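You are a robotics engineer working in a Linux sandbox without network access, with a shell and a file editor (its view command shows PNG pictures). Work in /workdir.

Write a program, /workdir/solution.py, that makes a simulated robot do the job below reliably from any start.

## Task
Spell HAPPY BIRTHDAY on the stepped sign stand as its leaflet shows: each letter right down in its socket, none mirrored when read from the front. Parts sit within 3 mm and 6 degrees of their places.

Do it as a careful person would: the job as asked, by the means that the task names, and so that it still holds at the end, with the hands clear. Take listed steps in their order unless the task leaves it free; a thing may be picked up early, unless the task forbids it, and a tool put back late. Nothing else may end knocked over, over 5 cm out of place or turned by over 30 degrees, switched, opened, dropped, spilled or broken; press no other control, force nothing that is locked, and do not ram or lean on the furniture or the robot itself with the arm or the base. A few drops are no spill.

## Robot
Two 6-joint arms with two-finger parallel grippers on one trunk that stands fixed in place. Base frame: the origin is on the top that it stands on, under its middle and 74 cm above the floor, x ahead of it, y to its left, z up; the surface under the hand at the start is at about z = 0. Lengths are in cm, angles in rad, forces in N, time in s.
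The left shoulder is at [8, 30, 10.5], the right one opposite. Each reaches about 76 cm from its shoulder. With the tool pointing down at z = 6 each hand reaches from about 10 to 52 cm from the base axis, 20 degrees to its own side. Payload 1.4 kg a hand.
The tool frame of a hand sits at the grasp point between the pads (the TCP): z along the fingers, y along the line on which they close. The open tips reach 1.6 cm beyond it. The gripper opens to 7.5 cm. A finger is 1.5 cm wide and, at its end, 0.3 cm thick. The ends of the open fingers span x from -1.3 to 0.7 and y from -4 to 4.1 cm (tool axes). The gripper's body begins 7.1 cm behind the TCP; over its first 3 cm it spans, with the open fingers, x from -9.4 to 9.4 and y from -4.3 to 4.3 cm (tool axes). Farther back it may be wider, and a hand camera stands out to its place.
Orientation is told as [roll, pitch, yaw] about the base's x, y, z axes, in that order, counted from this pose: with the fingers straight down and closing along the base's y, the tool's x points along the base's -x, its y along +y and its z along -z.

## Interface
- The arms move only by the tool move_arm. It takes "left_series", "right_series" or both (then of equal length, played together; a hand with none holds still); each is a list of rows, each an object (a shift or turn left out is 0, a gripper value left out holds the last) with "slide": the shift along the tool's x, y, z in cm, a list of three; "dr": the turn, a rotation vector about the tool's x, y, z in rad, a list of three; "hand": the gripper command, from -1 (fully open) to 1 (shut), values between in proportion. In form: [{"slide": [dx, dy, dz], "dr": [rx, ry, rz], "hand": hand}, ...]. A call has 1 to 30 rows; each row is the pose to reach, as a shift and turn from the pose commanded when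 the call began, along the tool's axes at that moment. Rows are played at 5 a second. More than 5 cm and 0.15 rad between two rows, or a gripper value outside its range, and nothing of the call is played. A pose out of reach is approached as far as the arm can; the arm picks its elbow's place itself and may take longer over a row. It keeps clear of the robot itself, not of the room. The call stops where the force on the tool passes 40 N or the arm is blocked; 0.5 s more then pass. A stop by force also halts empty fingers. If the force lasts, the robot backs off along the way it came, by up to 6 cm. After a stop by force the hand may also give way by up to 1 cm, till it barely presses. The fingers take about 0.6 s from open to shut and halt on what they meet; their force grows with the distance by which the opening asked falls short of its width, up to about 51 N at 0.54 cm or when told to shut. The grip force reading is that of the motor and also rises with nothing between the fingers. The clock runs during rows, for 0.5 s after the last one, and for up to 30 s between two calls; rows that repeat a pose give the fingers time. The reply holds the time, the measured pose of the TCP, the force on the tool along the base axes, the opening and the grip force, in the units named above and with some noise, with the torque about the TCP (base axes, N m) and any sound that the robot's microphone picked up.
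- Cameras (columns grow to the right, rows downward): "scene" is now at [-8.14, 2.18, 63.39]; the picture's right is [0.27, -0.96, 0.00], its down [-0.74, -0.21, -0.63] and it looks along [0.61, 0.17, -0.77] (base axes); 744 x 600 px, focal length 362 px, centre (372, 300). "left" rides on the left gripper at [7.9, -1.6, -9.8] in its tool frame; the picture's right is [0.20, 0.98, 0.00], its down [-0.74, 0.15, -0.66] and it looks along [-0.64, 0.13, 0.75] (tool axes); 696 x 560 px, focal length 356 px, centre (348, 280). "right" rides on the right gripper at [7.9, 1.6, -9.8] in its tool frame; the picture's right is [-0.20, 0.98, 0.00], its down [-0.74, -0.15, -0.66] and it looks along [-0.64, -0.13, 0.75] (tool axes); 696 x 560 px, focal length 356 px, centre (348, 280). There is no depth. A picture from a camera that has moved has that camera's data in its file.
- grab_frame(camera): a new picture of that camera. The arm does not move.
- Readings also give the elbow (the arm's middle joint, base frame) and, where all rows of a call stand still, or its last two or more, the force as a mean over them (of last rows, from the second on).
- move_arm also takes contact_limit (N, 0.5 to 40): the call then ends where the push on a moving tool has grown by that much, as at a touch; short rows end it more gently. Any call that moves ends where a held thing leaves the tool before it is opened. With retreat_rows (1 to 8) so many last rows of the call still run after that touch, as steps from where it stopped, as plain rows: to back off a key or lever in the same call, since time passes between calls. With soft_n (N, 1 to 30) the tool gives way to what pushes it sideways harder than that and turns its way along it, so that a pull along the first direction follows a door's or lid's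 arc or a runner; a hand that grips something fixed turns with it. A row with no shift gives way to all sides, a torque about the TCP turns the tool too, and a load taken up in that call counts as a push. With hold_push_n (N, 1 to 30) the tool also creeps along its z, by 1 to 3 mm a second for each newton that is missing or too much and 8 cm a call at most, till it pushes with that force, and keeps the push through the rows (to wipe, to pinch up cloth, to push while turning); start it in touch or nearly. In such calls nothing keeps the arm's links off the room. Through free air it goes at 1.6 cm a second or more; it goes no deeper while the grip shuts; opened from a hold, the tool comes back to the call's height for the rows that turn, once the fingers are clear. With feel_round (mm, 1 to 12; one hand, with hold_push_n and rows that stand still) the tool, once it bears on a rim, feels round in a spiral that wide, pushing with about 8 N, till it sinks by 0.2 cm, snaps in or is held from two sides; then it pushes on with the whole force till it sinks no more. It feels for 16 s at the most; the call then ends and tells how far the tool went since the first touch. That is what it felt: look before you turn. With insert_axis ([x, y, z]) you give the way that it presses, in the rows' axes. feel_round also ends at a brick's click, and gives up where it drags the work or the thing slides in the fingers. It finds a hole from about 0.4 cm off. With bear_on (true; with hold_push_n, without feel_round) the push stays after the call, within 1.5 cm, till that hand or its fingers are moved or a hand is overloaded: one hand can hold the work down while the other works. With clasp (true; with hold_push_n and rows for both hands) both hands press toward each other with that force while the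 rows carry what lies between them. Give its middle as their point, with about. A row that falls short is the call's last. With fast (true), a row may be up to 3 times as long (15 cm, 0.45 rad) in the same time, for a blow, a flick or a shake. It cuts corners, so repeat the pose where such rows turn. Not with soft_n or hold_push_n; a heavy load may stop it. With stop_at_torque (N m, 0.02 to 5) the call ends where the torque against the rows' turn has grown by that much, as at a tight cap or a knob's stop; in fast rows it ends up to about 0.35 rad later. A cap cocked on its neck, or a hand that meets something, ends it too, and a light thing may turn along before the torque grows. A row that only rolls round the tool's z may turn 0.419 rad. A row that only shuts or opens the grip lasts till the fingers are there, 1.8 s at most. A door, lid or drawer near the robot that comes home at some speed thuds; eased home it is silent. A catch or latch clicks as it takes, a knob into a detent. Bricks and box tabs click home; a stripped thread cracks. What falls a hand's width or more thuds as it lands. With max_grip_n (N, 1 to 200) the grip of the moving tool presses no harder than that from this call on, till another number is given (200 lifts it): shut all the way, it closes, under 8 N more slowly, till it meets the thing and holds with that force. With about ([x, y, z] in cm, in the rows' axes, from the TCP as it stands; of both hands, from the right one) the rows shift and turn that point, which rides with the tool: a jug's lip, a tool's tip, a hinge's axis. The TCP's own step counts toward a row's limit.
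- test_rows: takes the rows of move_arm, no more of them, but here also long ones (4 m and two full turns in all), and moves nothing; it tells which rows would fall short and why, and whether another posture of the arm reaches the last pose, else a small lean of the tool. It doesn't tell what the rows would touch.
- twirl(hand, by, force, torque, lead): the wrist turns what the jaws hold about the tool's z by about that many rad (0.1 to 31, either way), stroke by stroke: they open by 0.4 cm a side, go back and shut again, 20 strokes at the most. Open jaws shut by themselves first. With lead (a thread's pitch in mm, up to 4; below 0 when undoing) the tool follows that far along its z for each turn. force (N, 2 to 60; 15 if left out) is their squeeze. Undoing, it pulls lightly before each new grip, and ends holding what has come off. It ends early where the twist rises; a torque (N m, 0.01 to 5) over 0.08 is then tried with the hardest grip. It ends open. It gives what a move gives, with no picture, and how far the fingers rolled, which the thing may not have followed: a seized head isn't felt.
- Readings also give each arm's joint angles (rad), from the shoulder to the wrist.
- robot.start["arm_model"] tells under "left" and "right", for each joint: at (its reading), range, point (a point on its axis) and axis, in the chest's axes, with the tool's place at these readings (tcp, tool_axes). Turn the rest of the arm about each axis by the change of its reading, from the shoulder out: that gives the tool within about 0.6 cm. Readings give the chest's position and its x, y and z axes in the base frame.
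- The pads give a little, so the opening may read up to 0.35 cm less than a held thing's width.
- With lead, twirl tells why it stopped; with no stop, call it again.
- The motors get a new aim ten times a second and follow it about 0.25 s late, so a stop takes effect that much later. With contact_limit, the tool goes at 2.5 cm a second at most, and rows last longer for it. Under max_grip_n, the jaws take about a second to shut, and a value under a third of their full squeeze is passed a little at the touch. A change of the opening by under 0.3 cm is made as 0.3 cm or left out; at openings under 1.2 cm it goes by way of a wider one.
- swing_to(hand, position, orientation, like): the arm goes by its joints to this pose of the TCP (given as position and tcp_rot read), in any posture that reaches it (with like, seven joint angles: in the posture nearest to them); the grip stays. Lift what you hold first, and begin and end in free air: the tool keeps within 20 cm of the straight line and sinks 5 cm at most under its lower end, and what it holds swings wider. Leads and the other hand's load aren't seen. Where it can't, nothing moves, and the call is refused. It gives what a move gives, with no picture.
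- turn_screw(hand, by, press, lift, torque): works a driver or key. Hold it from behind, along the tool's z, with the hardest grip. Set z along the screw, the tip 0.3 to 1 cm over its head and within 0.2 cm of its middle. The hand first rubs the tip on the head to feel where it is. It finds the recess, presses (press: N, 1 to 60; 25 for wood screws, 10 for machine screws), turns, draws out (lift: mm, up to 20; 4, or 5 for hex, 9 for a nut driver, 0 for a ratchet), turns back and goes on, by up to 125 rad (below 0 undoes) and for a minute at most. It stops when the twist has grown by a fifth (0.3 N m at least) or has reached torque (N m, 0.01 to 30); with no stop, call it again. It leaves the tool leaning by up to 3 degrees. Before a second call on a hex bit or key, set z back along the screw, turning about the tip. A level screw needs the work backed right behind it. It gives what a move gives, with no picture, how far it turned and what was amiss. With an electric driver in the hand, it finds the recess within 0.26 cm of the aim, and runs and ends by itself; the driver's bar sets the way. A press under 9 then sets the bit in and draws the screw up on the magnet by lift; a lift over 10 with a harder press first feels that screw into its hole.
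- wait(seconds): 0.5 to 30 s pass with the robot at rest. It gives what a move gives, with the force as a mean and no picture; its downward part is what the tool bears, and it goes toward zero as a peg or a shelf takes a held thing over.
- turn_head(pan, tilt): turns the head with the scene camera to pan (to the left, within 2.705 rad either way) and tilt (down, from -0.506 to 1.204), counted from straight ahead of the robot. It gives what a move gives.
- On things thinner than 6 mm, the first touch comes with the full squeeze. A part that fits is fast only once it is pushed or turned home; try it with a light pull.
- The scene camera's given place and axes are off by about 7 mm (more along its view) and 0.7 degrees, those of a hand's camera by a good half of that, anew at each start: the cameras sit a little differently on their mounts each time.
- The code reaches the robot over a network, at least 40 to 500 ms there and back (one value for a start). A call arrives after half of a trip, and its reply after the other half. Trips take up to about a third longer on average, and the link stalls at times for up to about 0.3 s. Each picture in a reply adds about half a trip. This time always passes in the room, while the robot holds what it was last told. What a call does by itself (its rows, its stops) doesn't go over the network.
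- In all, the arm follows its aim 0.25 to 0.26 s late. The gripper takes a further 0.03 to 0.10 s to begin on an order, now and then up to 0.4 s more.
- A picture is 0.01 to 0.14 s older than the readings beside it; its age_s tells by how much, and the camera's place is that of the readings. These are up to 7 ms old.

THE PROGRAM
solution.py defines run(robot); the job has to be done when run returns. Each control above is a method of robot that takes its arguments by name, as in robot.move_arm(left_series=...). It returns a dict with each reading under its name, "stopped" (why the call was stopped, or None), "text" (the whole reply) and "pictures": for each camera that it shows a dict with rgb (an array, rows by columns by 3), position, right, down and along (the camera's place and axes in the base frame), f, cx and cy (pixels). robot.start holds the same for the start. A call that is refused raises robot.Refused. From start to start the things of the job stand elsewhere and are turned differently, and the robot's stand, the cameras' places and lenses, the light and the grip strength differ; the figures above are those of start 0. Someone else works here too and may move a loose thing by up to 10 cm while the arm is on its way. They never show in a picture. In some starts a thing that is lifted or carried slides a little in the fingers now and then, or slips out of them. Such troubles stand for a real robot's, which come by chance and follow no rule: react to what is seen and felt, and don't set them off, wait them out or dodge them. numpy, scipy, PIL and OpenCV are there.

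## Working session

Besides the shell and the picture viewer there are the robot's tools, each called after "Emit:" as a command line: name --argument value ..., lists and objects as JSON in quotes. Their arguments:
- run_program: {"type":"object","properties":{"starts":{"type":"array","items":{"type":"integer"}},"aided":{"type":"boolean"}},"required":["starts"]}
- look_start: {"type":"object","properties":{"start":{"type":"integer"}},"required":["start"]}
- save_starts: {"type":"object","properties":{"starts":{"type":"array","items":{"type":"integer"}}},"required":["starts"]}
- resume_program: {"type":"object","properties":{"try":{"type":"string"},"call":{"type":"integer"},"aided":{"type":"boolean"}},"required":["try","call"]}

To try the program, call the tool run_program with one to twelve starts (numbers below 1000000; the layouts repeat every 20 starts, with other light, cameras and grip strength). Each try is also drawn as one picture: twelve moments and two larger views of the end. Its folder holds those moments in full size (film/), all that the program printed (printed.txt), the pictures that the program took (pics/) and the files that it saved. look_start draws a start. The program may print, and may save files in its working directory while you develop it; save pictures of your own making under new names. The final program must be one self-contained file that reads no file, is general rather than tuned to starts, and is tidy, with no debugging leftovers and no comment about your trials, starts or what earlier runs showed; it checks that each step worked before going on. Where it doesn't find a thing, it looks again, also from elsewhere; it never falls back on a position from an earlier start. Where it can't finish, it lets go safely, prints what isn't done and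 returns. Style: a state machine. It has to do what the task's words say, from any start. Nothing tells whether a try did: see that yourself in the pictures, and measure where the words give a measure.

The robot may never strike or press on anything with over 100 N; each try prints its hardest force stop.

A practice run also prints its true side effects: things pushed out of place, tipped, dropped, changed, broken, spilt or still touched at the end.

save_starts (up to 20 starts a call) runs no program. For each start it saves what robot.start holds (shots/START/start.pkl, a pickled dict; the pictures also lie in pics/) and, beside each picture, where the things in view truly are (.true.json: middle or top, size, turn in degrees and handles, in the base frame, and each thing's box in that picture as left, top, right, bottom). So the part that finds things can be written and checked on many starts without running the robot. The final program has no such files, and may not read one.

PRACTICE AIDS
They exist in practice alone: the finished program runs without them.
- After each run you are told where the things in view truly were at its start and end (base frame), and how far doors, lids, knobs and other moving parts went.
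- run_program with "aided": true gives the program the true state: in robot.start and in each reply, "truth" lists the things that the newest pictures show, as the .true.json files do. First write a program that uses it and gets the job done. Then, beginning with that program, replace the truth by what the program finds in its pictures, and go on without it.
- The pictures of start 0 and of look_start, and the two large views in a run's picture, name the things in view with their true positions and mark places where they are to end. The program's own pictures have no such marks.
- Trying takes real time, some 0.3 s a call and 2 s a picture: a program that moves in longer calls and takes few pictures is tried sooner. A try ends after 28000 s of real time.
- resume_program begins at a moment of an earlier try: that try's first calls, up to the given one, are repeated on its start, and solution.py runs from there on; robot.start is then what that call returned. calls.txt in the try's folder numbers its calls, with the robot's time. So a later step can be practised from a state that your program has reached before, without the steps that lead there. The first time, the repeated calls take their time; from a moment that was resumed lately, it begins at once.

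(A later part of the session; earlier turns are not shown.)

Emit:
run_program --starts '[2000,2001,2002,2003,2004,2005,2006]'

```text
start 2000: the program ran to its end; ended at 886 s after 537 calls; force stops 0; side effects: none; picture: runs/044_start2000/film.png
truly, at the start (base frame, cm): birthday sign stand middle [36.2, 15.6, 3.4], turned -86.0 degrees; capital h sign letter middle [25.8, 3.9, 2.5], turned -49.0 degrees; capital p sign letter middle [43.0, -8.8, 2.5], turned -146.0 degrees; capital p sign letter middle [41.5, 43.3, 2.5], turned -62.0 degrees; capital y sign letter middle [24.9, 13.1, 2.5], turned 49.0 degrees; capital b sign letter middle [21.2, -3.9, 2.5], turned -109.0 degrees; capital i sign letter middle [37.1, 37.5, 2.5], turned 133.0 degrees; capital r sign letter middle [20.3, 19.8, 2.5], turned -48.0 degrees; capital t sign letter middle [19.2, 10.5, 2.5], turned -107.0 degrees; capital h sign letter middle [33.7, -7.6, 2.5], turned -57.0 degrees; capital d sign letter middle [24.6, 30.0, 2.5], turned -78.0 degrees; capital a sign letter middle [25.1, -13.0, 2.5], turned -163.0 degrees; capital y sign letter middle [32.2, 45.2, 2.5], turned -52.0 degrees; screen panel middle [42.0, -27.0, 2.0], turned -90.0 degrees; eraser bar middle [33.0, -27.0, 2.8], turned 0.0 degrees; parts rest middle [35.0, -27.0, 1.0], turned -90.0 degrees
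truly, at the end (base frame, cm): birthday sign stand middle [36.2, 15.6, 3.4], turned -86.0 degrees; capital h sign letter middle [38.9, 23.8, 8.5], turned -85.0 degrees; capital a sign letter middle [39.2, 19.8, 8.5], turned -85.0 degrees; capital p sign letter middle [39.8, 11.8, 8.5], turned -86.0 degrees; capital p sign letter middle [39.5, 15.8, 8.5], turned -85.0 degrees; capital y sign letter middle [40.1, 7.8, 8.5], turned -85.0 degrees; capital b sign letter middle [32.6, 29.3, 3.9], turned -85.0 degrees; capital i sign letter middle [33.0, 25.3, 3.9], turned -86.0 degrees; capital r sign letter middle [33.2, 21.3, 3.9], turned -85.0 degrees; capital t sign letter middle [33.6, 17.4, 3.9], turned -85.0 degrees; capital h sign letter middle [33.9, 13.4, 3.9], turned -86.0 degrees; capital d sign letter middle [34.2, 9.4, 3.9], turned -85.0 degrees; capital a sign letter middle [34.5, 5.4, 3.9], turned -85.0 degrees; capital y sign letter middle [34.8, 1.4, 3.9], turned 95.0 degrees
HAPPY BIRTHDAY stands on the sign.

start 2001: the program ran to its end; ended at 990 s after 576 calls; force stops 0; side effects: none; picture: runs/044_start2001/film.png
truly, at the start (base frame, cm): birthday sign stand middle [39.1, 15.8, 3.4], turned -92.0 degrees; capital h sign letter middle [13.4, 12.4, 2.5], turned -125.0 degrees; capital p sign letter middle [39.2, -5.2, 2.5], turned -147.0 degrees; capital p sign letter middle [45.6, 40.2, 2.5], turned -63.0 degrees; capital y sign letter middle [21.9, 19.8, 2.5], turned -129.0 degrees; capital b sign letter middle [31.4, -5.9, 2.5], turned -100.0 degrees; capital i sign letter middle [34.7, 38.1, 2.5], turned 118.0 degrees; capital r sign letter middle [27.7, 17.9, 2.5], turned -91.0 degrees; capital t sign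 letter middle [19.1, 12.2, 2.5], turned -150.0 degrees; capital h sign letter middle [35.3, -17.1, 2.5], turned -83.0 degrees; capital d sign letter middle [14.8, 27.1, 2.5], turned 77.0 degrees; capital a sign letter middle [27.1, -13.9, 2.5], turned 134.0 degrees; capital y sign letter middle [46.5, 47.1, 2.5], turned 31.0 degrees; screen panel middle [42.0, -27.0, 2.0], turned -90.0 degrees; eraser bar middle [33.0, -27.0, 2.8], turned 0.0 degrees; parts rest middle [35.0, -27.0, 1.0], turned -90.0 degrees
truly, at the end (base frame, cm): birthday sign stand middle [39.1, 15.8, 3.4], turned -92.0 degrees; capital h sign letter middle [42.7, 23.7, 8.5], turned -91.0 degrees; capital a sign letter middle [42.5, 19.7, 8.5], turned -92.0 degrees; capital p sign letter middle [42.2, 11.7, 8.5], turned -93.0 degrees; capital p sign letter middle [42.4, 15.7, 8.5], turned -92.0 degrees; capital y sign letter middle [36.1, 2.0, 3.9], turned -92.0 degrees; capital b sign letter middle [37.1, 29.9, 3.9], turned -92.0 degrees; capital i sign letter middle [36.9, 25.9, 3.9], turned 88.0 degrees; capital r sign letter middle [36.8, 22.0, 3.9], turned -92.0 degrees; capital t sign letter middle [36.6, 18.0, 3.9], turned -92.0 degrees; capital h sign letter middle [36.5, 14.0, 3.9], turned -92.0 degrees; capital d sign letter middle [36.3, 9.9, 3.9], turned -92.0 degrees; capital a sign letter middle [36.2, 6.0, 3.9], turned -92.0 degrees; capital y sign letter middle [42.1, 7.7, 8.5], turned -92.0 degrees
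HAPPY BIRTHDAY stands on the sign.

start 2002: the program ran to its end; ended at 1097 s after 604 calls; force stops 0; side effects: none; picture: runs/044_start2002/film.png
truly, at the start (base frame, cm): birthday sign stand middle [42.7, 17.5, 3.4], turned -98.0 degrees; capital h sign letter middle [28.8, -4.8, 2.5], turned -80.0 degrees; capital a sign letter middle [20.1, 41.2, 2.5], turned 63.0 degrees; capital p sign letter middle [46.3, -5.4, 2.5], turned -170.0 degrees; capital p sign letter middle [47.1, 39.1, 2.5], turned -142.0 degrees; capital y sign letter middle [26.0, 19.2, 2.5], turned 32.0 degrees; capital b sign letter middle [38.8, -3.9, 2.5], turned -85.0 degrees; capital i sign letter middle [29.4, 29.2, 2.5], turned 139.0 degrees; capital r sign letter middle [29.7, 14.5, 2.5], turned -7.0 degrees; capital t sign letter middle [29.3, 3.9, 2.5], turned -102.0 degrees; capital h sign letter middle [52.6, -16.5, 2.5], turned -63.0 degrees; capital d sign letter middle [39.6, 44.1, 2.5], turned 79.0 degrees; capital a sign letter middle [39.9, -10.0, 2.5], turned 143.0 degrees; capital y sign letter middle [38.8, 50.3, 2.5], turned 30.0 degrees; eraser bar middle [38.0, -27.0, 2.8], turned 0.0 degrees; parts rest middle [40.0, -27.0, 1.0], turned -90.0 degrees
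truly, at the end (base frame, cm): birthday sign stand middle [42.7, 17.5, 3.4], turned -98.0 degrees; capital h sign letter middle [47.2, 24.9, 8.5], turned 82.0 degrees; capital a sign letter middle [46.6, 21.0, 8.5], turned -98.0 degrees; capital p sign letter middle [45.5, 13.1, 8.5], turned -98.0 degrees; capital p sign letter middle [46.0, 17.0, 8.5], turned -98.0 degrees; capital y sign letter middle [44.9, 9.1, 8.5], turned -98.0 degrees; capital b sign letter middle [42.2, 31.7, 3.9], turned -98.0 degrees; capital i sign letter middle [41.7, 27.7, 3.9], turned -98.0 degrees; capital r sign letter middle [41.1, 23.8, 3.9], turned -98.0 degrees; capital t sign letter middle [40.6, 19.8, 3.9], turned 82.0 degrees; capital h sign letter middle [40.0, 15.8, 3.9], turned 82.0 degrees; capital d sign letter middle [39.4, 11.9, 3.9], turned -99.0 degrees; capital a sign letter middle [38.8, 7.9, 3.9], turned -99.0 degrees; capital y sign letter middle [38.3, 4.0, 3.9], turned -98.0 degrees
HAPPY BIRTHDAY stands on the sign.

start 2003: the program ran to its end; ended at 1024 s after 573 calls; force stops 0; side effects: none; picture: runs/044_start2003/film.png
truly, at the start (base frame, cm): birthday sign stand middle [38.9, 6.9, 3.4], turned -87.0 degrees; capital h sign letter middle [21.4, -14.6, 2.5], turned -94.0 degrees; capital a sign letter middle [17.1, 22.4, 2.5], turned 81.0 degrees; capital p sign letter middle [37.3, -20.6, 2.5], turned 174.0 degrees; capital p sign letter middle [41.8, 29.1, 2.5], turned -50.0 degrees; capital y sign letter middle [25.8, 20.0, 2.5], turned -14.0 degrees; capital b sign letter middle [36.8, -15.3, 2.5], turned -94.0 degrees; capital i sign letter middle [35.2, 30.8, 2.5], turned -179.0 degrees; capital r sign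 letter middle [27.0, 11.2, 2.5], turned -45.0 degrees; capital t sign letter middle [26.1, -1.8, 2.5], turned -149.0 degrees; capital h sign letter middle [43.9, -24.4, 2.5], turned -45.0 degrees; capital d sign letter middle [19.5, 15.7, 2.5], turned 129.0 degrees; capital a sign letter middle [31.3, -16.9, 2.5], turned -81.0 degrees; capital y sign letter middle [35.1, 39.1, 2.5], turned 89.0 degrees; screen panel middle [42.0, -37.0, 2.0], turned -90.0 degrees; eraser bar middle [33.0, -37.0, 2.8], turned 0.0 degrees
truly, at the end (base frame, cm): birthday sign stand middle [38.9, 6.9, 3.4], turned -87.0 degrees; capital h sign letter middle [41.8, 15.1, 8.5], turned -87.0 degrees; capital a sign letter middle [42.0, 11.1, 8.5], turned 93.0 degrees; capital p sign letter middle [42.4, 3.1, 8.5], turned -88.0 degrees; capital p sign letter middle [42.2, 7.0, 8.5], turned -87.0 degrees; capital y sign letter middle [37.0, -7.2, 3.9], turned -87.0 degrees; capital b sign letter middle [35.8, 20.8, 3.9], turned -87.0 degrees; capital i sign letter middle [35.9, 16.8, 3.9], turned 93.0 degrees; capital r sign letter middle [36.1, 12.8, 3.9], turned -87.0 degrees; capital t sign letter middle [36.3, 8.8, 3.9], turned -87.0 degrees; capital h sign letter middle [36.5, 4.8, 3.9], turned 92.0 degrees; capital d sign letter middle [36.7, 0.8, 3.9], turned -87.0 degrees; capital a sign letter middle [36.8, -3.2, 3.9], turned -88.0 degrees; capital y sign letter middle [42.6, -0.9, 8.5], turned -87.0 degrees
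HAPPY BIRTHDAY stands on the sign.

start 2004: the program ran to its end; ended at 1036 s after 603 calls; force stops 0; side effects: none; picture: runs/044_start2004/film.png
truly, at the start (base frame, cm): birthday sign stand middle [35.7, 12.4, 3.4], turned -86.0 degrees; capital h sign letter middle [14.3, -0.2, 2.5], turned -85.0 degrees; capital a sign letter middle [17.0, 33.1, 2.5], turned 101.0 degrees; capital p sign letter middle [40.4, -7.9, 2.5], turned 171.0 degrees; capital p sign letter middle [44.0, 37.3, 2.5], turned -79.0 degrees; capital y sign letter middle [12.8, 11.2, 2.5], turned 47.0 degrees; capital b sign letter middle [32.9, -12.9, 2.5], turned -116.0 degrees; capital i sign letter middle [29.2, 32.7, 2.5], turned 109.0 degrees; capital r sign letter middle [25.5, 21.6, 2.5], turned -4.0 degrees; capital t sign letter middle [24.8, 2.5, 2.5], turned -137.0 degrees; capital h sign letter middle [18.7, -7.3, 2.5], turned -45.0 degrees; capital d sign letter middle [16.4, 23.8, 2.5], turned 78.0 degrees; capital a sign letter middle [11.6, -13.6, 2.5], turned -158.0 degrees; capital y sign letter middle [33.0, 41.1, 2.5], turned -79.0 degrees; screen panel middle [37.0, -32.0, 2.0], turned -90.0 degrees; parts rest middle [30.0, -32.0, 1.0], turned -90.0 degrees
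truly, at the end (base frame, cm): birthday sign stand middle [35.7, 12.4, 3.4], turned -86.0 degrees; capital h sign letter middle [33.3, 10.3, 3.9], turned -86.0 degrees; capital a sign letter middle [33.8, 2.3, 3.9], turned -87.0 degrees; capital p sign letter middle [39.2, 8.7, 8.5], turned -87.0 degrees; capital p sign letter middle [38.9, 12.6, 8.5], turned -86.0 degrees; capital y sign letter middle [34.0, -1.7, 3.9], turned 94.0 degrees; capital b sign letter middle [32.3, 26.2, 3.9], turned -86.0 degrees; capital i sign letter middle [32.5, 22.2, 3.9], turned 94.0 degrees; capital r sign letter middle [32.8, 18.2, 3.9], turned -86.0 degrees; capital t sign letter middle [33.1, 14.3, 3.9], turned -86.0 degrees; capital h sign letter middle [38.5, 20.6, 8.5], turned -86.0 degrees; capital d sign letter middle [33.6, 6.3, 3.9], turned -86.0 degrees; capital a sign letter middle [38.7, 16.7, 8.5], turned -86.0 degrees; capital y sign letter middle [39.5, 4.7, 8.5], turned 93.0 degrees; drawing board case middle [25.7, -54.0, 1.0], turned -90.0 degrees
HAPPY BIRTHDAY stands on the sign.

start 2005: the program ran to its end; ended at 998 s after 601 calls; force stops 0; side effects: none; picture: runs/044_start2005/film.png
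truly, at the start (base frame, cm): birthday sign stand middle [35.3, 16.1, 3.4], turned -88.0 degrees; capital h sign letter middle [25.1, 6.5, 2.5], turned -81.0 degrees; capital p sign letter middle [42.9, -4.2, 2.5], turned -152.0 degrees; capital p sign letter middle [43.5, 37.3, 2.5], turned -69.0 degrees; capital y sign letter middle [24.3, 28.4, 2.5], turned 116.0 degrees; capital b sign letter middle [36.0, -4.0, 2.5], turned -4.0 degrees; capital i sign letter middle [32.9, 36.5, 2.5], turned 121.0 degrees; capital r sign letter middle [23.9, 16.9, 2.5], turned -48.0 degrees; capital t sign letter middle [19.3, 8.0, 2.5], turned -95.0 degrees; capital h sign letter middle [23.0, -2.8, 2.5], turned 179.0 degrees; capital d sign letter middle [23.1, 35.2, 2.5], turned 134.0 degrees; capital a sign letter middle [24.2, -11.5, 2.5], turned 145.0 degrees; capital y sign letter middle [36.6, 47.3, 2.5], turned -48.0 degrees; screen panel middle [42.0, -27.0, 2.0], turned -90.0 degrees; eraser bar middle [33.0, -27.0, 2.8], turned 0.0 degrees; parts rest middle [35.0, -27.0, 1.0], turned -90.0 degrees
truly, at the end (base frame, cm): birthday sign stand middle [35.3, 16.1, 3.4], turned -88.0 degrees; capital h sign letter middle [38.3, 24.2, 8.5], turned -88.0 degrees; capital a sign letter middle [33.2, 6.0, 3.9], turned -88.0 degrees; capital p sign letter middle [38.7, 12.3, 8.5], turned -88.0 degrees; capital p sign letter middle [38.6, 16.3, 8.5], turned -88.0 degrees; capital y sign letter middle [38.9, 8.3, 8.5], turned 92.0 degrees; capital b sign letter middle [32.3, 30.0, 3.9], turned -88.0 degrees; capital i sign letter middle [32.5, 26.0, 3.9], turned 92.0 degrees; capital r sign letter middle [32.6, 22.1, 3.9], turned -88.0 degrees; capital t sign letter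 middle [32.8, 18.1, 3.9], turned -88.0 degrees; capital h sign letter middle [32.9, 14.0, 3.9], turned 92.0 degrees; capital d sign letter middle [33.0, 10.1, 3.9], turned -88.0 degrees; capital a sign letter middle [38.5, 20.3, 8.5], turned 92.0 degrees; capital y sign letter middle [33.3, 2.1, 3.9], turned 92.0 degrees; drawing board case middle [30.7, -49.0, 1.0], turned -90.0 degrees
HAPPY BIRTHDAY stands on the sign.

start 2006: the program ran to its end; ended at 1213 s after 610 calls; force stops 0; side effects: none; picture: runs/044_start2006/film.png
truly, at the start (base frame, cm): birthday sign stand middle [45.3, 10.4, 3.4], turned -86.0 degrees; capital h sign letter middle [24.5, 2.1, 2.5], turned -112.0 degrees; capital a sign letter middle [31.5, 43.1, 2.5], turned 5.0 degrees; capital p sign letter middle [35.0, -3.0, 2.5], turned -3.0 degrees; capital p sign letter middle [43.6, 36.3, 2.5], turned -38.0 degrees; capital y sign letter middle [34.3, 25.8, 2.5], turned -17.0 degrees; capital b sign letter middle [38.8, -10.3, 2.5], turned -142.0 degrees; capital i sign letter middle [39.0, 33.5, 2.5], turned 98.0 degrees; capital r sign letter middle [33.4, 4.2, 2.5], turned -45.0 degrees; capital t sign letter middle [22.7, 12.1, 2.5], turned -91.0 degrees; capital h sign letter middle [53.0, -20.6, 2.5], turned -111.0 degrees; capital d sign letter middle [26.4, 30.6, 2.5], turned 50.0 degrees; capital a sign letter middle [41.6, -18.6, 2.5], turned -136.0 degrees; capital y sign letter middle [37.4, 41.4, 2.5], turned -61.0 degrees; eraser bar middle [38.0, -32.0, 2.8], turned 0.0 degrees; parts rest middle [40.0, -32.0, 1.0], turned -90.0 degrees
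truly, at the end (base frame, cm): birthday sign stand middle [45.3, 10.4, 3.4], turned -86.0 degrees; capital h sign letter middle [48.0, 18.6, 8.5], turned -87.0 degrees; capital a sign letter middle [48.3, 14.6, 8.5], turned -86.0 degrees; capital p sign letter middle [48.6, 10.6, 8.5], turned -86.0 degrees; capital p sign letter middle [48.8, 6.6, 8.5], turned -86.0 degrees; capital y sign letter middle [49.1, 2.6, 8.5], turned -86.0 degrees; capital b sign letter middle [41.9, 24.2, 3.9], turned -86.0 degrees; capital i sign letter middle [42.1, 20.2, 3.9], turned 94.0 degrees; capital r sign letter middle [42.4, 16.3, 3.9], turned -86.0 degrees; capital t sign letter middle [42.7, 12.3, 3.9], turned -86.0 degrees; capital h sign letter middle [42.9, 8.3, 3.9], turned -86.0 degrees; capital d sign letter middle [43.1, 4.3, 3.9], turned -86.0 degrees; capital a sign letter middle [43.4, 0.3, 3.9], turned -87.0 degrees; capital y sign letter middle [43.7, -3.7, 3.9], turned -86.0 degrees
HAPPY BIRTHDAY stands on the sign.
```

View /workdir/runs/044_start2002/film.png

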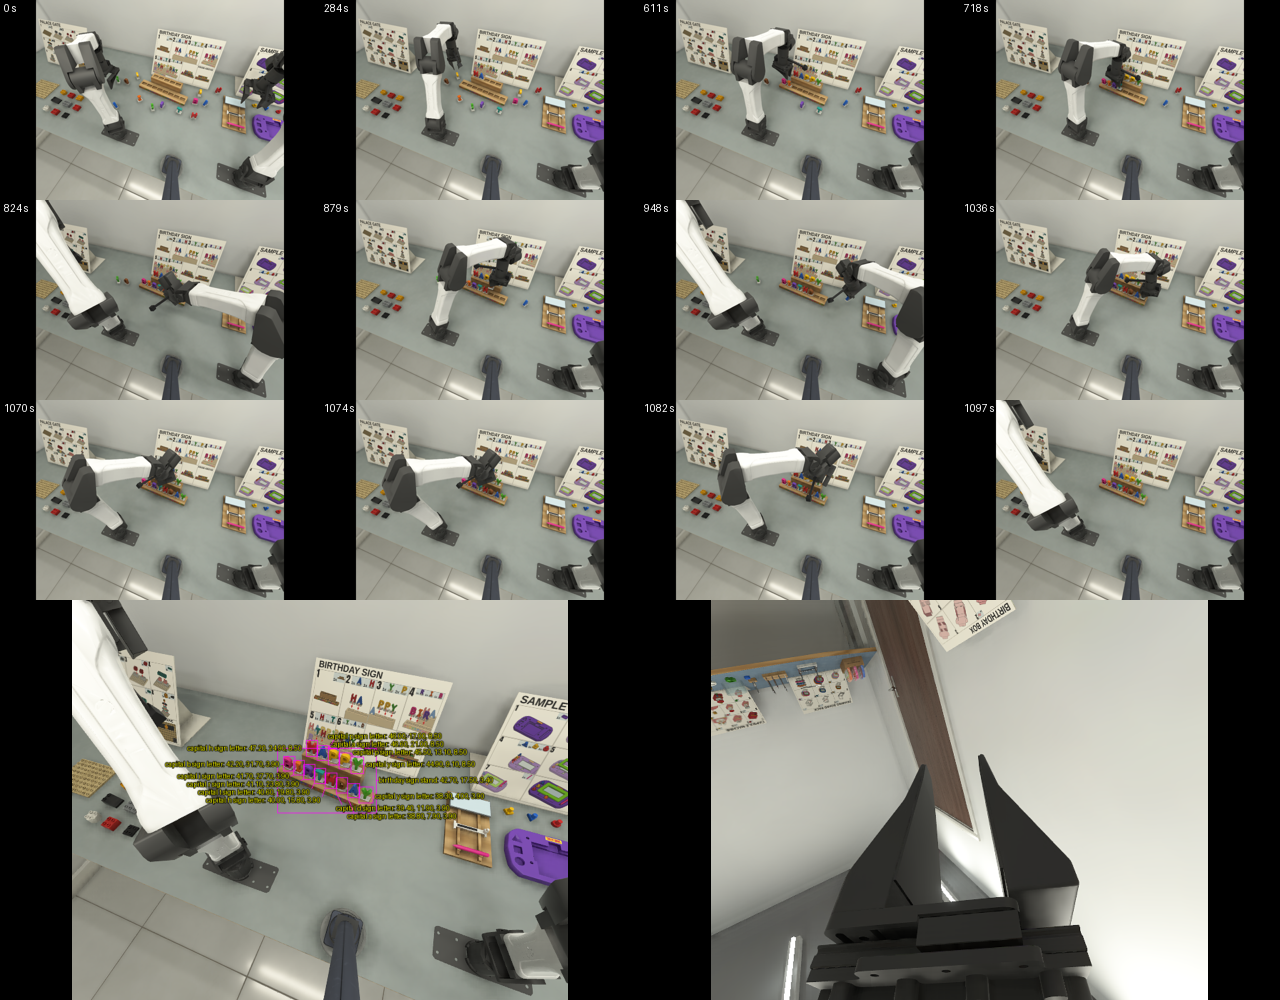

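Emit:
run_program --starts '[2007,2008,2009,2010,2011,2012,2013]'

```text
start 2007: the program ran to its end; ended at 926 s after 581 calls; force stops 0; side effects: none; picture: runs/045_start2007/film.png
truly, at the start (base frame, cm): birthday sign stand middle [44.2, 15.1, 3.4], turned -89.0 degrees; capital h sign letter middle [23.5, 2.4, 2.5], turned -107.0 degrees; capital a sign letter middle [21.6, 40.9, 2.5], turned 87.0 degrees; capital p sign letter middle [51.4, -5.8, 2.5], turned -124.0 degrees; capital p sign letter middle [46.8, 38.2, 2.5], turned -70.0 degrees; capital y sign letter middle [22.8, 17.1, 2.5], turned 11.0 degrees; capital b sign letter middle [39.1, -6.6, 2.5], turned -105.0 degrees; capital i sign letter middle [35.6, 36.4, 2.5], turned 90.0 degrees; capital r sign letter middle [34.5, 17.7, 2.5], turned 125.0 degrees; capital t sign letter middle [23.2, 12.2, 2.5], turned -135.0 degrees; capital h sign letter middle [34.3, -1.3, 2.5], turned -113.0 degrees; capital d sign letter middle [40.0, 44.0, 2.5], turned 19.0 degrees; capital a sign letter middle [41.5, -17.4, 2.5], turned 179.0 degrees; capital y sign letter middle [51.5, 51.3, 2.5], turned 64.0 degrees; eraser bar middle [38.0, -27.0, 2.8], turned 0.0 degrees; parts rest middle [40.0, -27.0, 1.0], turned -90.0 degrees
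truly, at the end (base frame, cm): birthday sign stand middle [44.2, 15.1, 3.4], turned -89.0 degrees; capital h sign letter middle [41.8, 13.1, 3.9], turned -89.0 degrees; capital a sign letter middle [47.4, 19.2, 8.5], turned -89.0 degrees; capital p sign letter middle [47.6, 11.2, 8.5], turned -89.0 degrees; capital p sign letter middle [47.5, 15.2, 8.5], turned -89.0 degrees; capital y sign letter middle [42.1, 1.1, 3.9], turned 91.0 degrees; capital b sign letter middle [41.4, 29.1, 3.9], turned -88.0 degrees; capital i sign letter middle [41.5, 25.0, 3.9], turned 91.0 degrees; capital r sign letter middle [41.6, 21.1, 3.9], turned -89.0 degrees; capital t sign letter middle [41.7, 17.0, 3.9], turned 91.0 degrees; capital h sign letter middle [47.4, 23.2, 8.5], turned -89.0 degrees; capital d sign letter middle [41.8, 9.1, 3.9], turned -88.0 degrees; capital a sign letter middle [42.0, 5.1, 3.9], turned -88.0 degrees; capital y sign letter middle [47.7, 7.2, 8.5], turned -88.0 degrees
HAPPY BIRTHDAY stands on the sign.

start 2008: the program ran to its end; ended at 1193 s after 663 calls; force stops 0; side effects: none; picture: runs/045_start2008/film.png
truly, at the start (base frame, cm): birthday sign stand middle [43.3, 20.3, 3.4], turned -95.0 degrees; capital h sign letter middle [33.1, 4.6, 2.5], turned -68.0 degrees; capital p sign letter middle [46.9, -5.1, 2.5], turned 12.0 degrees; capital p sign letter middle [49.7, 44.8, 2.5], turned -29.0 degrees; capital y sign letter middle [32.6, 29.2, 2.5], turned -25.0 degrees; capital b sign letter middle [41.0, -2.4, 2.5], turned -129.0 degrees; capital i sign letter middle [39.4, 40.5, 2.5], turned 95.0 degrees; capital r sign letter middle [28.2, 23.3, 2.5], turned 138.0 degrees; capital t sign letter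 middle [30.2, 13.9, 2.5], turned -130.0 degrees; capital h sign letter middle [37.4, -10.6, 2.5], turned -111.0 degrees; capital d sign letter middle [29.1, 35.9, 2.5], turned 79.0 degrees; capital a sign letter middle [24.5, -5.9, 2.5], turned -172.0 degrees; capital y sign letter middle [42.0, 52.2, 2.5], turned -29.0 degrees; eraser bar middle [38.0, -22.0, 2.8], turned 0.0 degrees; parts rest middle [40.0, -22.0, 1.0], turned -90.0 degrees; screen panel middle [47.0, -22.0, 2.0], turned -90.0 degrees
truly, at the end (base frame, cm): birthday sign stand middle [43.3, 20.3, 3.4], turned -95.0 degrees; capital h sign letter middle [47.2, 28.0, 8.5], turned 86.0 degrees; capital a sign letter middle [40.0, 10.5, 3.9], turned -95.0 degrees; capital p sign letter middle [46.2, 16.0, 8.5], turned -95.0 degrees; capital p sign letter middle [46.6, 20.0, 8.5], turned -94.0 degrees; capital y sign letter middle [45.9, 12.0, 8.5], turned -95.0 degrees; capital b sign letter middle [41.9, 34.5, 3.9], turned -95.0 degrees; capital i sign letter middle [41.6, 30.4, 3.9], turned 85.0 degrees; capital r sign letter middle [41.2, 26.4, 3.9], turned -95.0 degrees; capital t sign letter middle [40.9, 22.5, 3.9], turned -95.0 degrees; capital h sign letter middle [40.6, 18.5, 3.9], turned -94.0 degrees; capital d sign letter middle [40.3, 14.5, 3.9], turned -94.0 degrees; capital a sign letter middle [46.9, 24.0, 8.5], turned 85.0 degrees; capital y sign letter middle [39.6, 6.5, 3.9], turned -95.0 degrees
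HAPPY BIRTHDAY stands on the sign.

start 2009: the program ran to its end; ended at 1061 s after 605 calls; force stops 0; side effects: none; picture: runs/045_start2009/film.png
truly, at the start (base frame, cm): birthday sign stand middle [43.0, 24.0, 3.4], turned -96.0 degrees; capital h sign letter middle [27.4, 8.4, 2.5], turned -68.0 degrees; capital a sign letter middle [23.2, 36.5, 2.5], turned 90.0 degrees; capital p sign letter middle [49.3, -3.4, 2.5], turned -147.0 degrees; capital p sign letter middle [48.4, 46.2, 2.5], turned -71.0 degrees; capital y sign letter middle [25.5, 29.5, 2.5], turned 6.0 degrees; capital b sign letter middle [41.2, 0.8, 2.5], turned -128.0 degrees; capital i sign letter middle [38.3, 46.7, 2.5], turned 127.0 degrees; capital r sign letter middle [32.2, 24.9, 2.5], turned 57.0 degrees; capital t sign letter middle [29.3, 18.2, 2.5], turned -150.0 degrees; capital h sign letter middle [44.1, -8.0, 2.5], turned -64.0 degrees; capital d sign letter middle [30.6, 31.3, 2.5], turned 70.0 degrees; capital a sign letter middle [33.4, -5.7, 2.5], turned 166.0 degrees; capital y sign letter middle [51.2, 51.4, 2.5], turned -37.0 degrees; eraser bar middle [38.0, -22.0, 2.8], turned 0.0 degrees; parts rest middle [40.0, -22.0, 1.0], turned -90.0 degrees
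truly, at the end (base frame, cm): birthday sign stand middle [43.0, 24.0, 3.4], turned -96.0 degrees; capital h sign letter middle [47.1, 31.6, 8.5], turned 85.0 degrees; capital a sign letter middle [46.7, 27.7, 8.5], turned -96.0 degrees; capital p sign letter middle [45.9, 19.7, 8.5], turned -95.0 degrees; capital p sign letter middle [46.3, 23.7, 8.5], turned -95.0 degrees; capital y sign letter middle [39.1, 10.3, 3.9], turned -95.0 degrees; capital b sign letter middle [41.9, 38.2, 3.9], turned -95.0 degrees; capital i sign letter middle [41.5, 34.2, 3.9], turned 85.0 degrees; capital r sign letter middle [41.1, 30.2, 3.9], turned -96.0 degrees; capital t sign letter middle [40.7, 26.2, 3.9], turned -96.0 degrees; capital h sign letter middle [40.3, 22.2, 3.9], turned 84.0 degrees; capital d sign letter middle [39.9, 18.3, 3.9], turned -96.0 degrees; capital a sign letter middle [39.5, 14.3, 3.9], turned -96.0 degrees; capital y sign letter middle [45.5, 15.7, 8.5], turned -95.0 degrees
HAPPY BIRTHDAY stands on the sign.

start 2010: the program ran to its end; ended at 1096 s after 538 calls; force stops 0; side effects: none; picture: runs/045_start2010/film.png
truly, at the start (base frame, cm): birthday sign stand middle [38.1, 9.1, 3.4], turned -86.0 degrees; capital h sign letter middle [20.5, -2.3, 2.5], turned -113.0 degrees; capital a sign letter middle [25.6, 39.1, 2.5], turned 116.0 degrees; capital p sign letter middle [45.3, -14.2, 2.5], turned -144.0 degrees; capital p sign letter middle [37.8, 31.2, 2.5], turned -41.0 degrees; capital y sign letter middle [17.5, 4.0, 2.5], turned 2.0 degrees; capital b sign letter middle [21.6, -8.4, 2.5], turned -76.0 degrees; capital i sign letter middle [28.8, 31.3, 2.5], turned -54.0 degrees; capital r sign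 letter middle [26.7, 5.7, 2.5], turned -13.0 degrees; capital t sign letter middle [21.1, 9.0, 2.5], turned -161.0 degrees; capital h sign letter middle [35.0, -21.8, 2.5], turned 24.0 degrees; capital d sign letter middle [28.5, 19.3, 2.5], turned 89.0 degrees; capital a sign letter middle [28.5, -21.9, 2.5], turned 151.0 degrees; capital y sign letter middle [39.7, 38.8, 2.5], turned -100.0 degrees; screen panel middle [42.0, -37.0, 2.0], turned -90.0 degrees; eraser bar middle [33.0, -37.0, 2.8], turned 0.0 degrees
truly, at the end (base frame, cm): birthday sign stand middle [38.1, 9.1, 3.4], turned -86.0 degrees; capital h sign letter middle [40.9, 17.3, 8.5], turned -86.0 degrees; capital a sign letter middle [41.1, 13.3, 8.5], turned 94.0 degrees; capital p sign letter middle [41.7, 5.3, 8.5], turned -86.0 degrees; capital p sign letter middle [41.4, 9.3, 8.5], turned -86.0 degrees; capital y sign letter middle [42.0, 1.4, 8.5], turned 94.0 degrees; capital b sign letter middle [34.7, 22.9, 3.9], turned -86.0 degrees; capital i sign letter middle [34.9, 19.0, 3.9], turned -86.0 degrees; capital r sign letter middle [35.3, 15.0, 3.9], turned -86.0 degrees; capital t sign letter middle [35.5, 11.0, 3.9], turned 93.0 degrees; capital h sign letter middle [35.8, 7.0, 3.9], turned 94.0 degrees; capital d sign letter middle [36.0, 3.0, 3.9], turned -86.0 degrees; capital a sign letter middle [36.3, -1.1, 3.9], turned -86.0 degrees; capital y sign letter middle [36.5, -5.0, 3.9], turned 94.0 degrees; drawing stylus middle [25.9, -37.0, 2.1], turned -90.0 degrees
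HAPPY BIRTHDAY stands on the sign.

start 2011: the program ran to its end; ended at 1053 s after 598 calls; force stops 0; side effects: none; picture: runs/045_start2011/film.png
truly, at the start (base frame, cm): birthday sign stand middle [36.9, -0.3, 3.4], turned -91.0 degrees; capital h sign letter middle [20.2, -15.1, 2.5], turned -110.0 degrees; capital a sign letter middle [32.3, 33.7, 2.5], turned 61.0 degrees; capital p sign letter middle [44.3, -20.2, 2.5], turned -179.0 degrees; capital p sign letter middle [54.2, 17.7, 2.5], turned -67.0 degrees; capital y sign letter middle [22.3, 7.2, 2.5], turned -18.0 degrees; capital b sign letter middle [30.2, -20.3, 2.5], turned -94.0 degrees; capital i sign letter middle [19.3, 17.2, 2.5], turned 151.0 degrees; capital r sign letter middle [26.7, -7.8, 2.5], turned -137.0 degrees; capital t sign letter middle [18.7, -0.3, 2.5], turned -148.0 degrees; capital h sign letter middle [36.8, -25.4, 2.5], turned 97.0 degrees; capital d sign letter middle [36.8, 26.6, 2.5], turned 75.0 degrees; capital a sign letter middle [14.9, -12.8, 2.5], turned -102.0 degrees; capital y sign letter middle [45.4, 36.4, 2.5], turned -178.0 degrees; screen panel middle [42.0, -42.0, 2.0], turned -90.0 degrees; parts rest middle [35.0, -42.0, 1.0], turned -90.0 degrees
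truly, at the end (base frame, cm): birthday sign stand middle [36.9, -0.3, 3.4], turned -91.0 degrees; capital h sign letter middle [40.4, 7.6, 8.5], turned -91.0 degrees; capital a sign letter middle [34.2, -10.3, 3.9], turned -91.0 degrees; capital p sign letter middle [40.2, -0.4, 8.5], turned -92.0 degrees; capital p sign letter middle [40.1, -4.4, 8.5], turned -91.0 degrees; capital y sign letter middle [40.1, -8.4, 8.5], turned -91.0 degrees; capital b sign letter middle [34.8, 13.7, 3.9], turned -91.0 degrees; capital i sign letter middle [34.6, 9.7, 3.9], turned 89.0 degrees; capital r sign letter middle [34.5, 5.7, 3.9], turned -91.0 degrees; capital t sign letter middle [34.5, 1.7, 3.9], turned -91.0 degrees; capital h sign letter middle [34.4, -2.3, 3.9], turned 88.0 degrees; capital d sign letter middle [34.3, -6.3, 3.9], turned -91.0 degrees; capital a sign letter middle [40.3, 3.6, 8.5], turned -91.0 degrees; capital y sign letter middle [34.1, -14.3, 3.9], turned 89.0 degrees; drawing stylus middle [25.9, -42.0, 2.1], turned -90.0 degrees
HAPPY BIRTHDAY stands on the sign.

start 2012: the program ran to its end; ended at 1192 s after 637 calls; force stops 0; side effects: none; picture: runs/045_start2012/film.png
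truly, at the start (base frame, cm): birthday sign stand middle [42.6, 21.7, 3.4], turned -95.0 degrees; capital h sign letter middle [28.5, 9.0, 2.5], turned -93.0 degrees; capital a sign letter middle [25.5, 39.1, 2.5], turned -110.0 degrees; capital p sign letter middle [46.8, 0.1, 2.5], turned -160.0 degrees; capital p sign letter middle [40.8, 48.8, 2.5], turned -27.0 degrees; capital y sign letter middle [27.8, 29.8, 2.5], turned -7.0 degrees; capital b sign letter middle [36.5, 0.2, 2.5], turned -107.0 degrees; capital i sign letter middle [32.3, 47.2, 2.5], turned 115.0 degrees; capital r sign letter middle [26.8, 25.3, 2.5], turned -9.0 degrees; capital t sign letter middle [25.7, 14.7, 2.5], turned -129.0 degrees; capital h sign letter middle [53.4, -6.9, 2.5], turned -81.0 degrees; capital d sign letter middle [38.6, 43.4, 2.5], turned 58.0 degrees; capital a sign letter middle [41.7, -5.0, 2.5], turned 166.0 degrees; capital y sign letter middle [52.7, 51.8, 2.5], turned -39.0 degrees; eraser bar middle [38.0, -22.0, 2.8], turned 0.0 degrees; parts rest middle [40.0, -22.0, 1.0], turned -90.0 degrees
truly, at the end (base frame, cm): birthday sign stand middle [42.6, 21.7, 3.4], turned -95.0 degrees; capital h sign letter middle [46.6, 29.4, 8.5], turned 85.0 degrees; capital a sign letter middle [46.3, 25.4, 8.5], turned 85.0 degrees; capital p sign letter middle [45.6, 17.4, 8.5], turned -95.0 degrees; capital p sign letter middle [45.9, 21.4, 8.5], turned -95.0 degrees; capital y sign letter middle [45.2, 13.4, 8.5], turned -95.0 degrees; capital b sign letter middle [41.3, 35.8, 3.9], turned -95.0 degrees; capital i sign letter middle [41.0, 31.9, 3.9], turned 85.0 degrees; capital r sign letter middle [40.7, 27.9, 3.9], turned -95.0 degrees; capital t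 sign letter middle [40.3, 23.9, 3.9], turned -95.0 degrees; capital h sign letter middle [40.0, 19.9, 3.9], turned 86.0 degrees; capital d sign letter middle [39.7, 15.9, 3.9], turned -94.0 degrees; capital a sign letter middle [39.3, 12.0, 3.9], turned -95.0 degrees; capital y sign letter middle [39.0, 8.0, 3.9], turned 85.0 degrees
HAPPY BIRTHDAY stands on the sign.

start 2013: the program ran to its end; ended at 1098 s after 670 calls; force stops 0; side effects: none; picture: runs/045_start2013/film.png
truly, at the start (base frame, cm): birthday sign stand middle [45.4, 4.0, 3.4], turned -94.0 degrees; capital h sign letter middle [35.2, -1.8, 2.5], turned -80.0 degrees; capital a sign letter middle [32.5, 38.3, 2.5], turned 78.0 degrees; capital p sign letter middle [55.8, -18.4, 2.5], turned -154.0 degrees; capital p sign letter middle [34.3, 23.9, 2.5], turned -129.0 degrees; capital y sign letter middle [31.9, 18.9, 2.5], turned 6.0 degrees; capital b sign letter middle [42.6, -17.3, 2.5], turned -174.0 degrees; capital i sign letter middle [39.4, 32.1, 2.5], turned 122.0 degrees; capital r sign letter middle [32.3, 8.8, 2.5], turned -49.0 degrees; capital t sign letter middle [26.1, 1.6, 2.5], turned 142.0 degrees; capital h sign letter middle [45.4, -26.4, 2.5], turned -117.0 degrees; capital d sign letter middle [32.9, 29.4, 2.5], turned -46.0 degrees; capital a sign letter middle [24.8, -8.4, 2.5], turned -178.0 degrees; capital y sign letter middle [38.1, 41.2, 2.5], turned -96.0 degrees; eraser bar middle [38.0, -37.0, 2.8], turned 0.0 degrees; parts rest middle [40.0, -37.0, 1.0], turned -90.0 degrees
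truly, at the end (base frame, cm): birthday sign stand middle [45.4, 4.0, 3.4], turned -94.0 degrees; capital h sign letter middle [49.3, 11.7, 8.5], turned -94.0 degrees; capital a sign letter middle [42.2, -5.7, 3.9], turned -94.0 degrees; capital p sign letter middle [48.4, -0.2, 8.5], turned -94.0 degrees; capital p sign letter middle [48.7, 3.8, 8.5], turned -94.0 degrees; capital y sign letter middle [48.1, -4.2, 8.5], turned 86.0 degrees; capital b sign letter middle [44.0, 18.2, 3.9], turned -94.0 degrees; capital i sign letter middle [43.7, 14.2, 3.9], turned -94.0 degrees; capital r sign letter middle [43.4, 10.2, 3.9], turned -94.0 degrees; capital t sign letter middle [43.1, 6.2, 3.9], turned 85.0 degrees; capital h sign letter middle [42.8, 2.2, 3.9], turned -95.0 degrees; capital d sign letter middle [42.5, -1.7, 3.9], turned -94.0 degrees; capital a sign letter middle [49.0, 7.8, 8.5], turned 86.0 degrees; capital y sign letter middle [41.9, -9.7, 3.9], turned 85.0 degrees
HAPPY BIRTHDAY stands on the sign.
```

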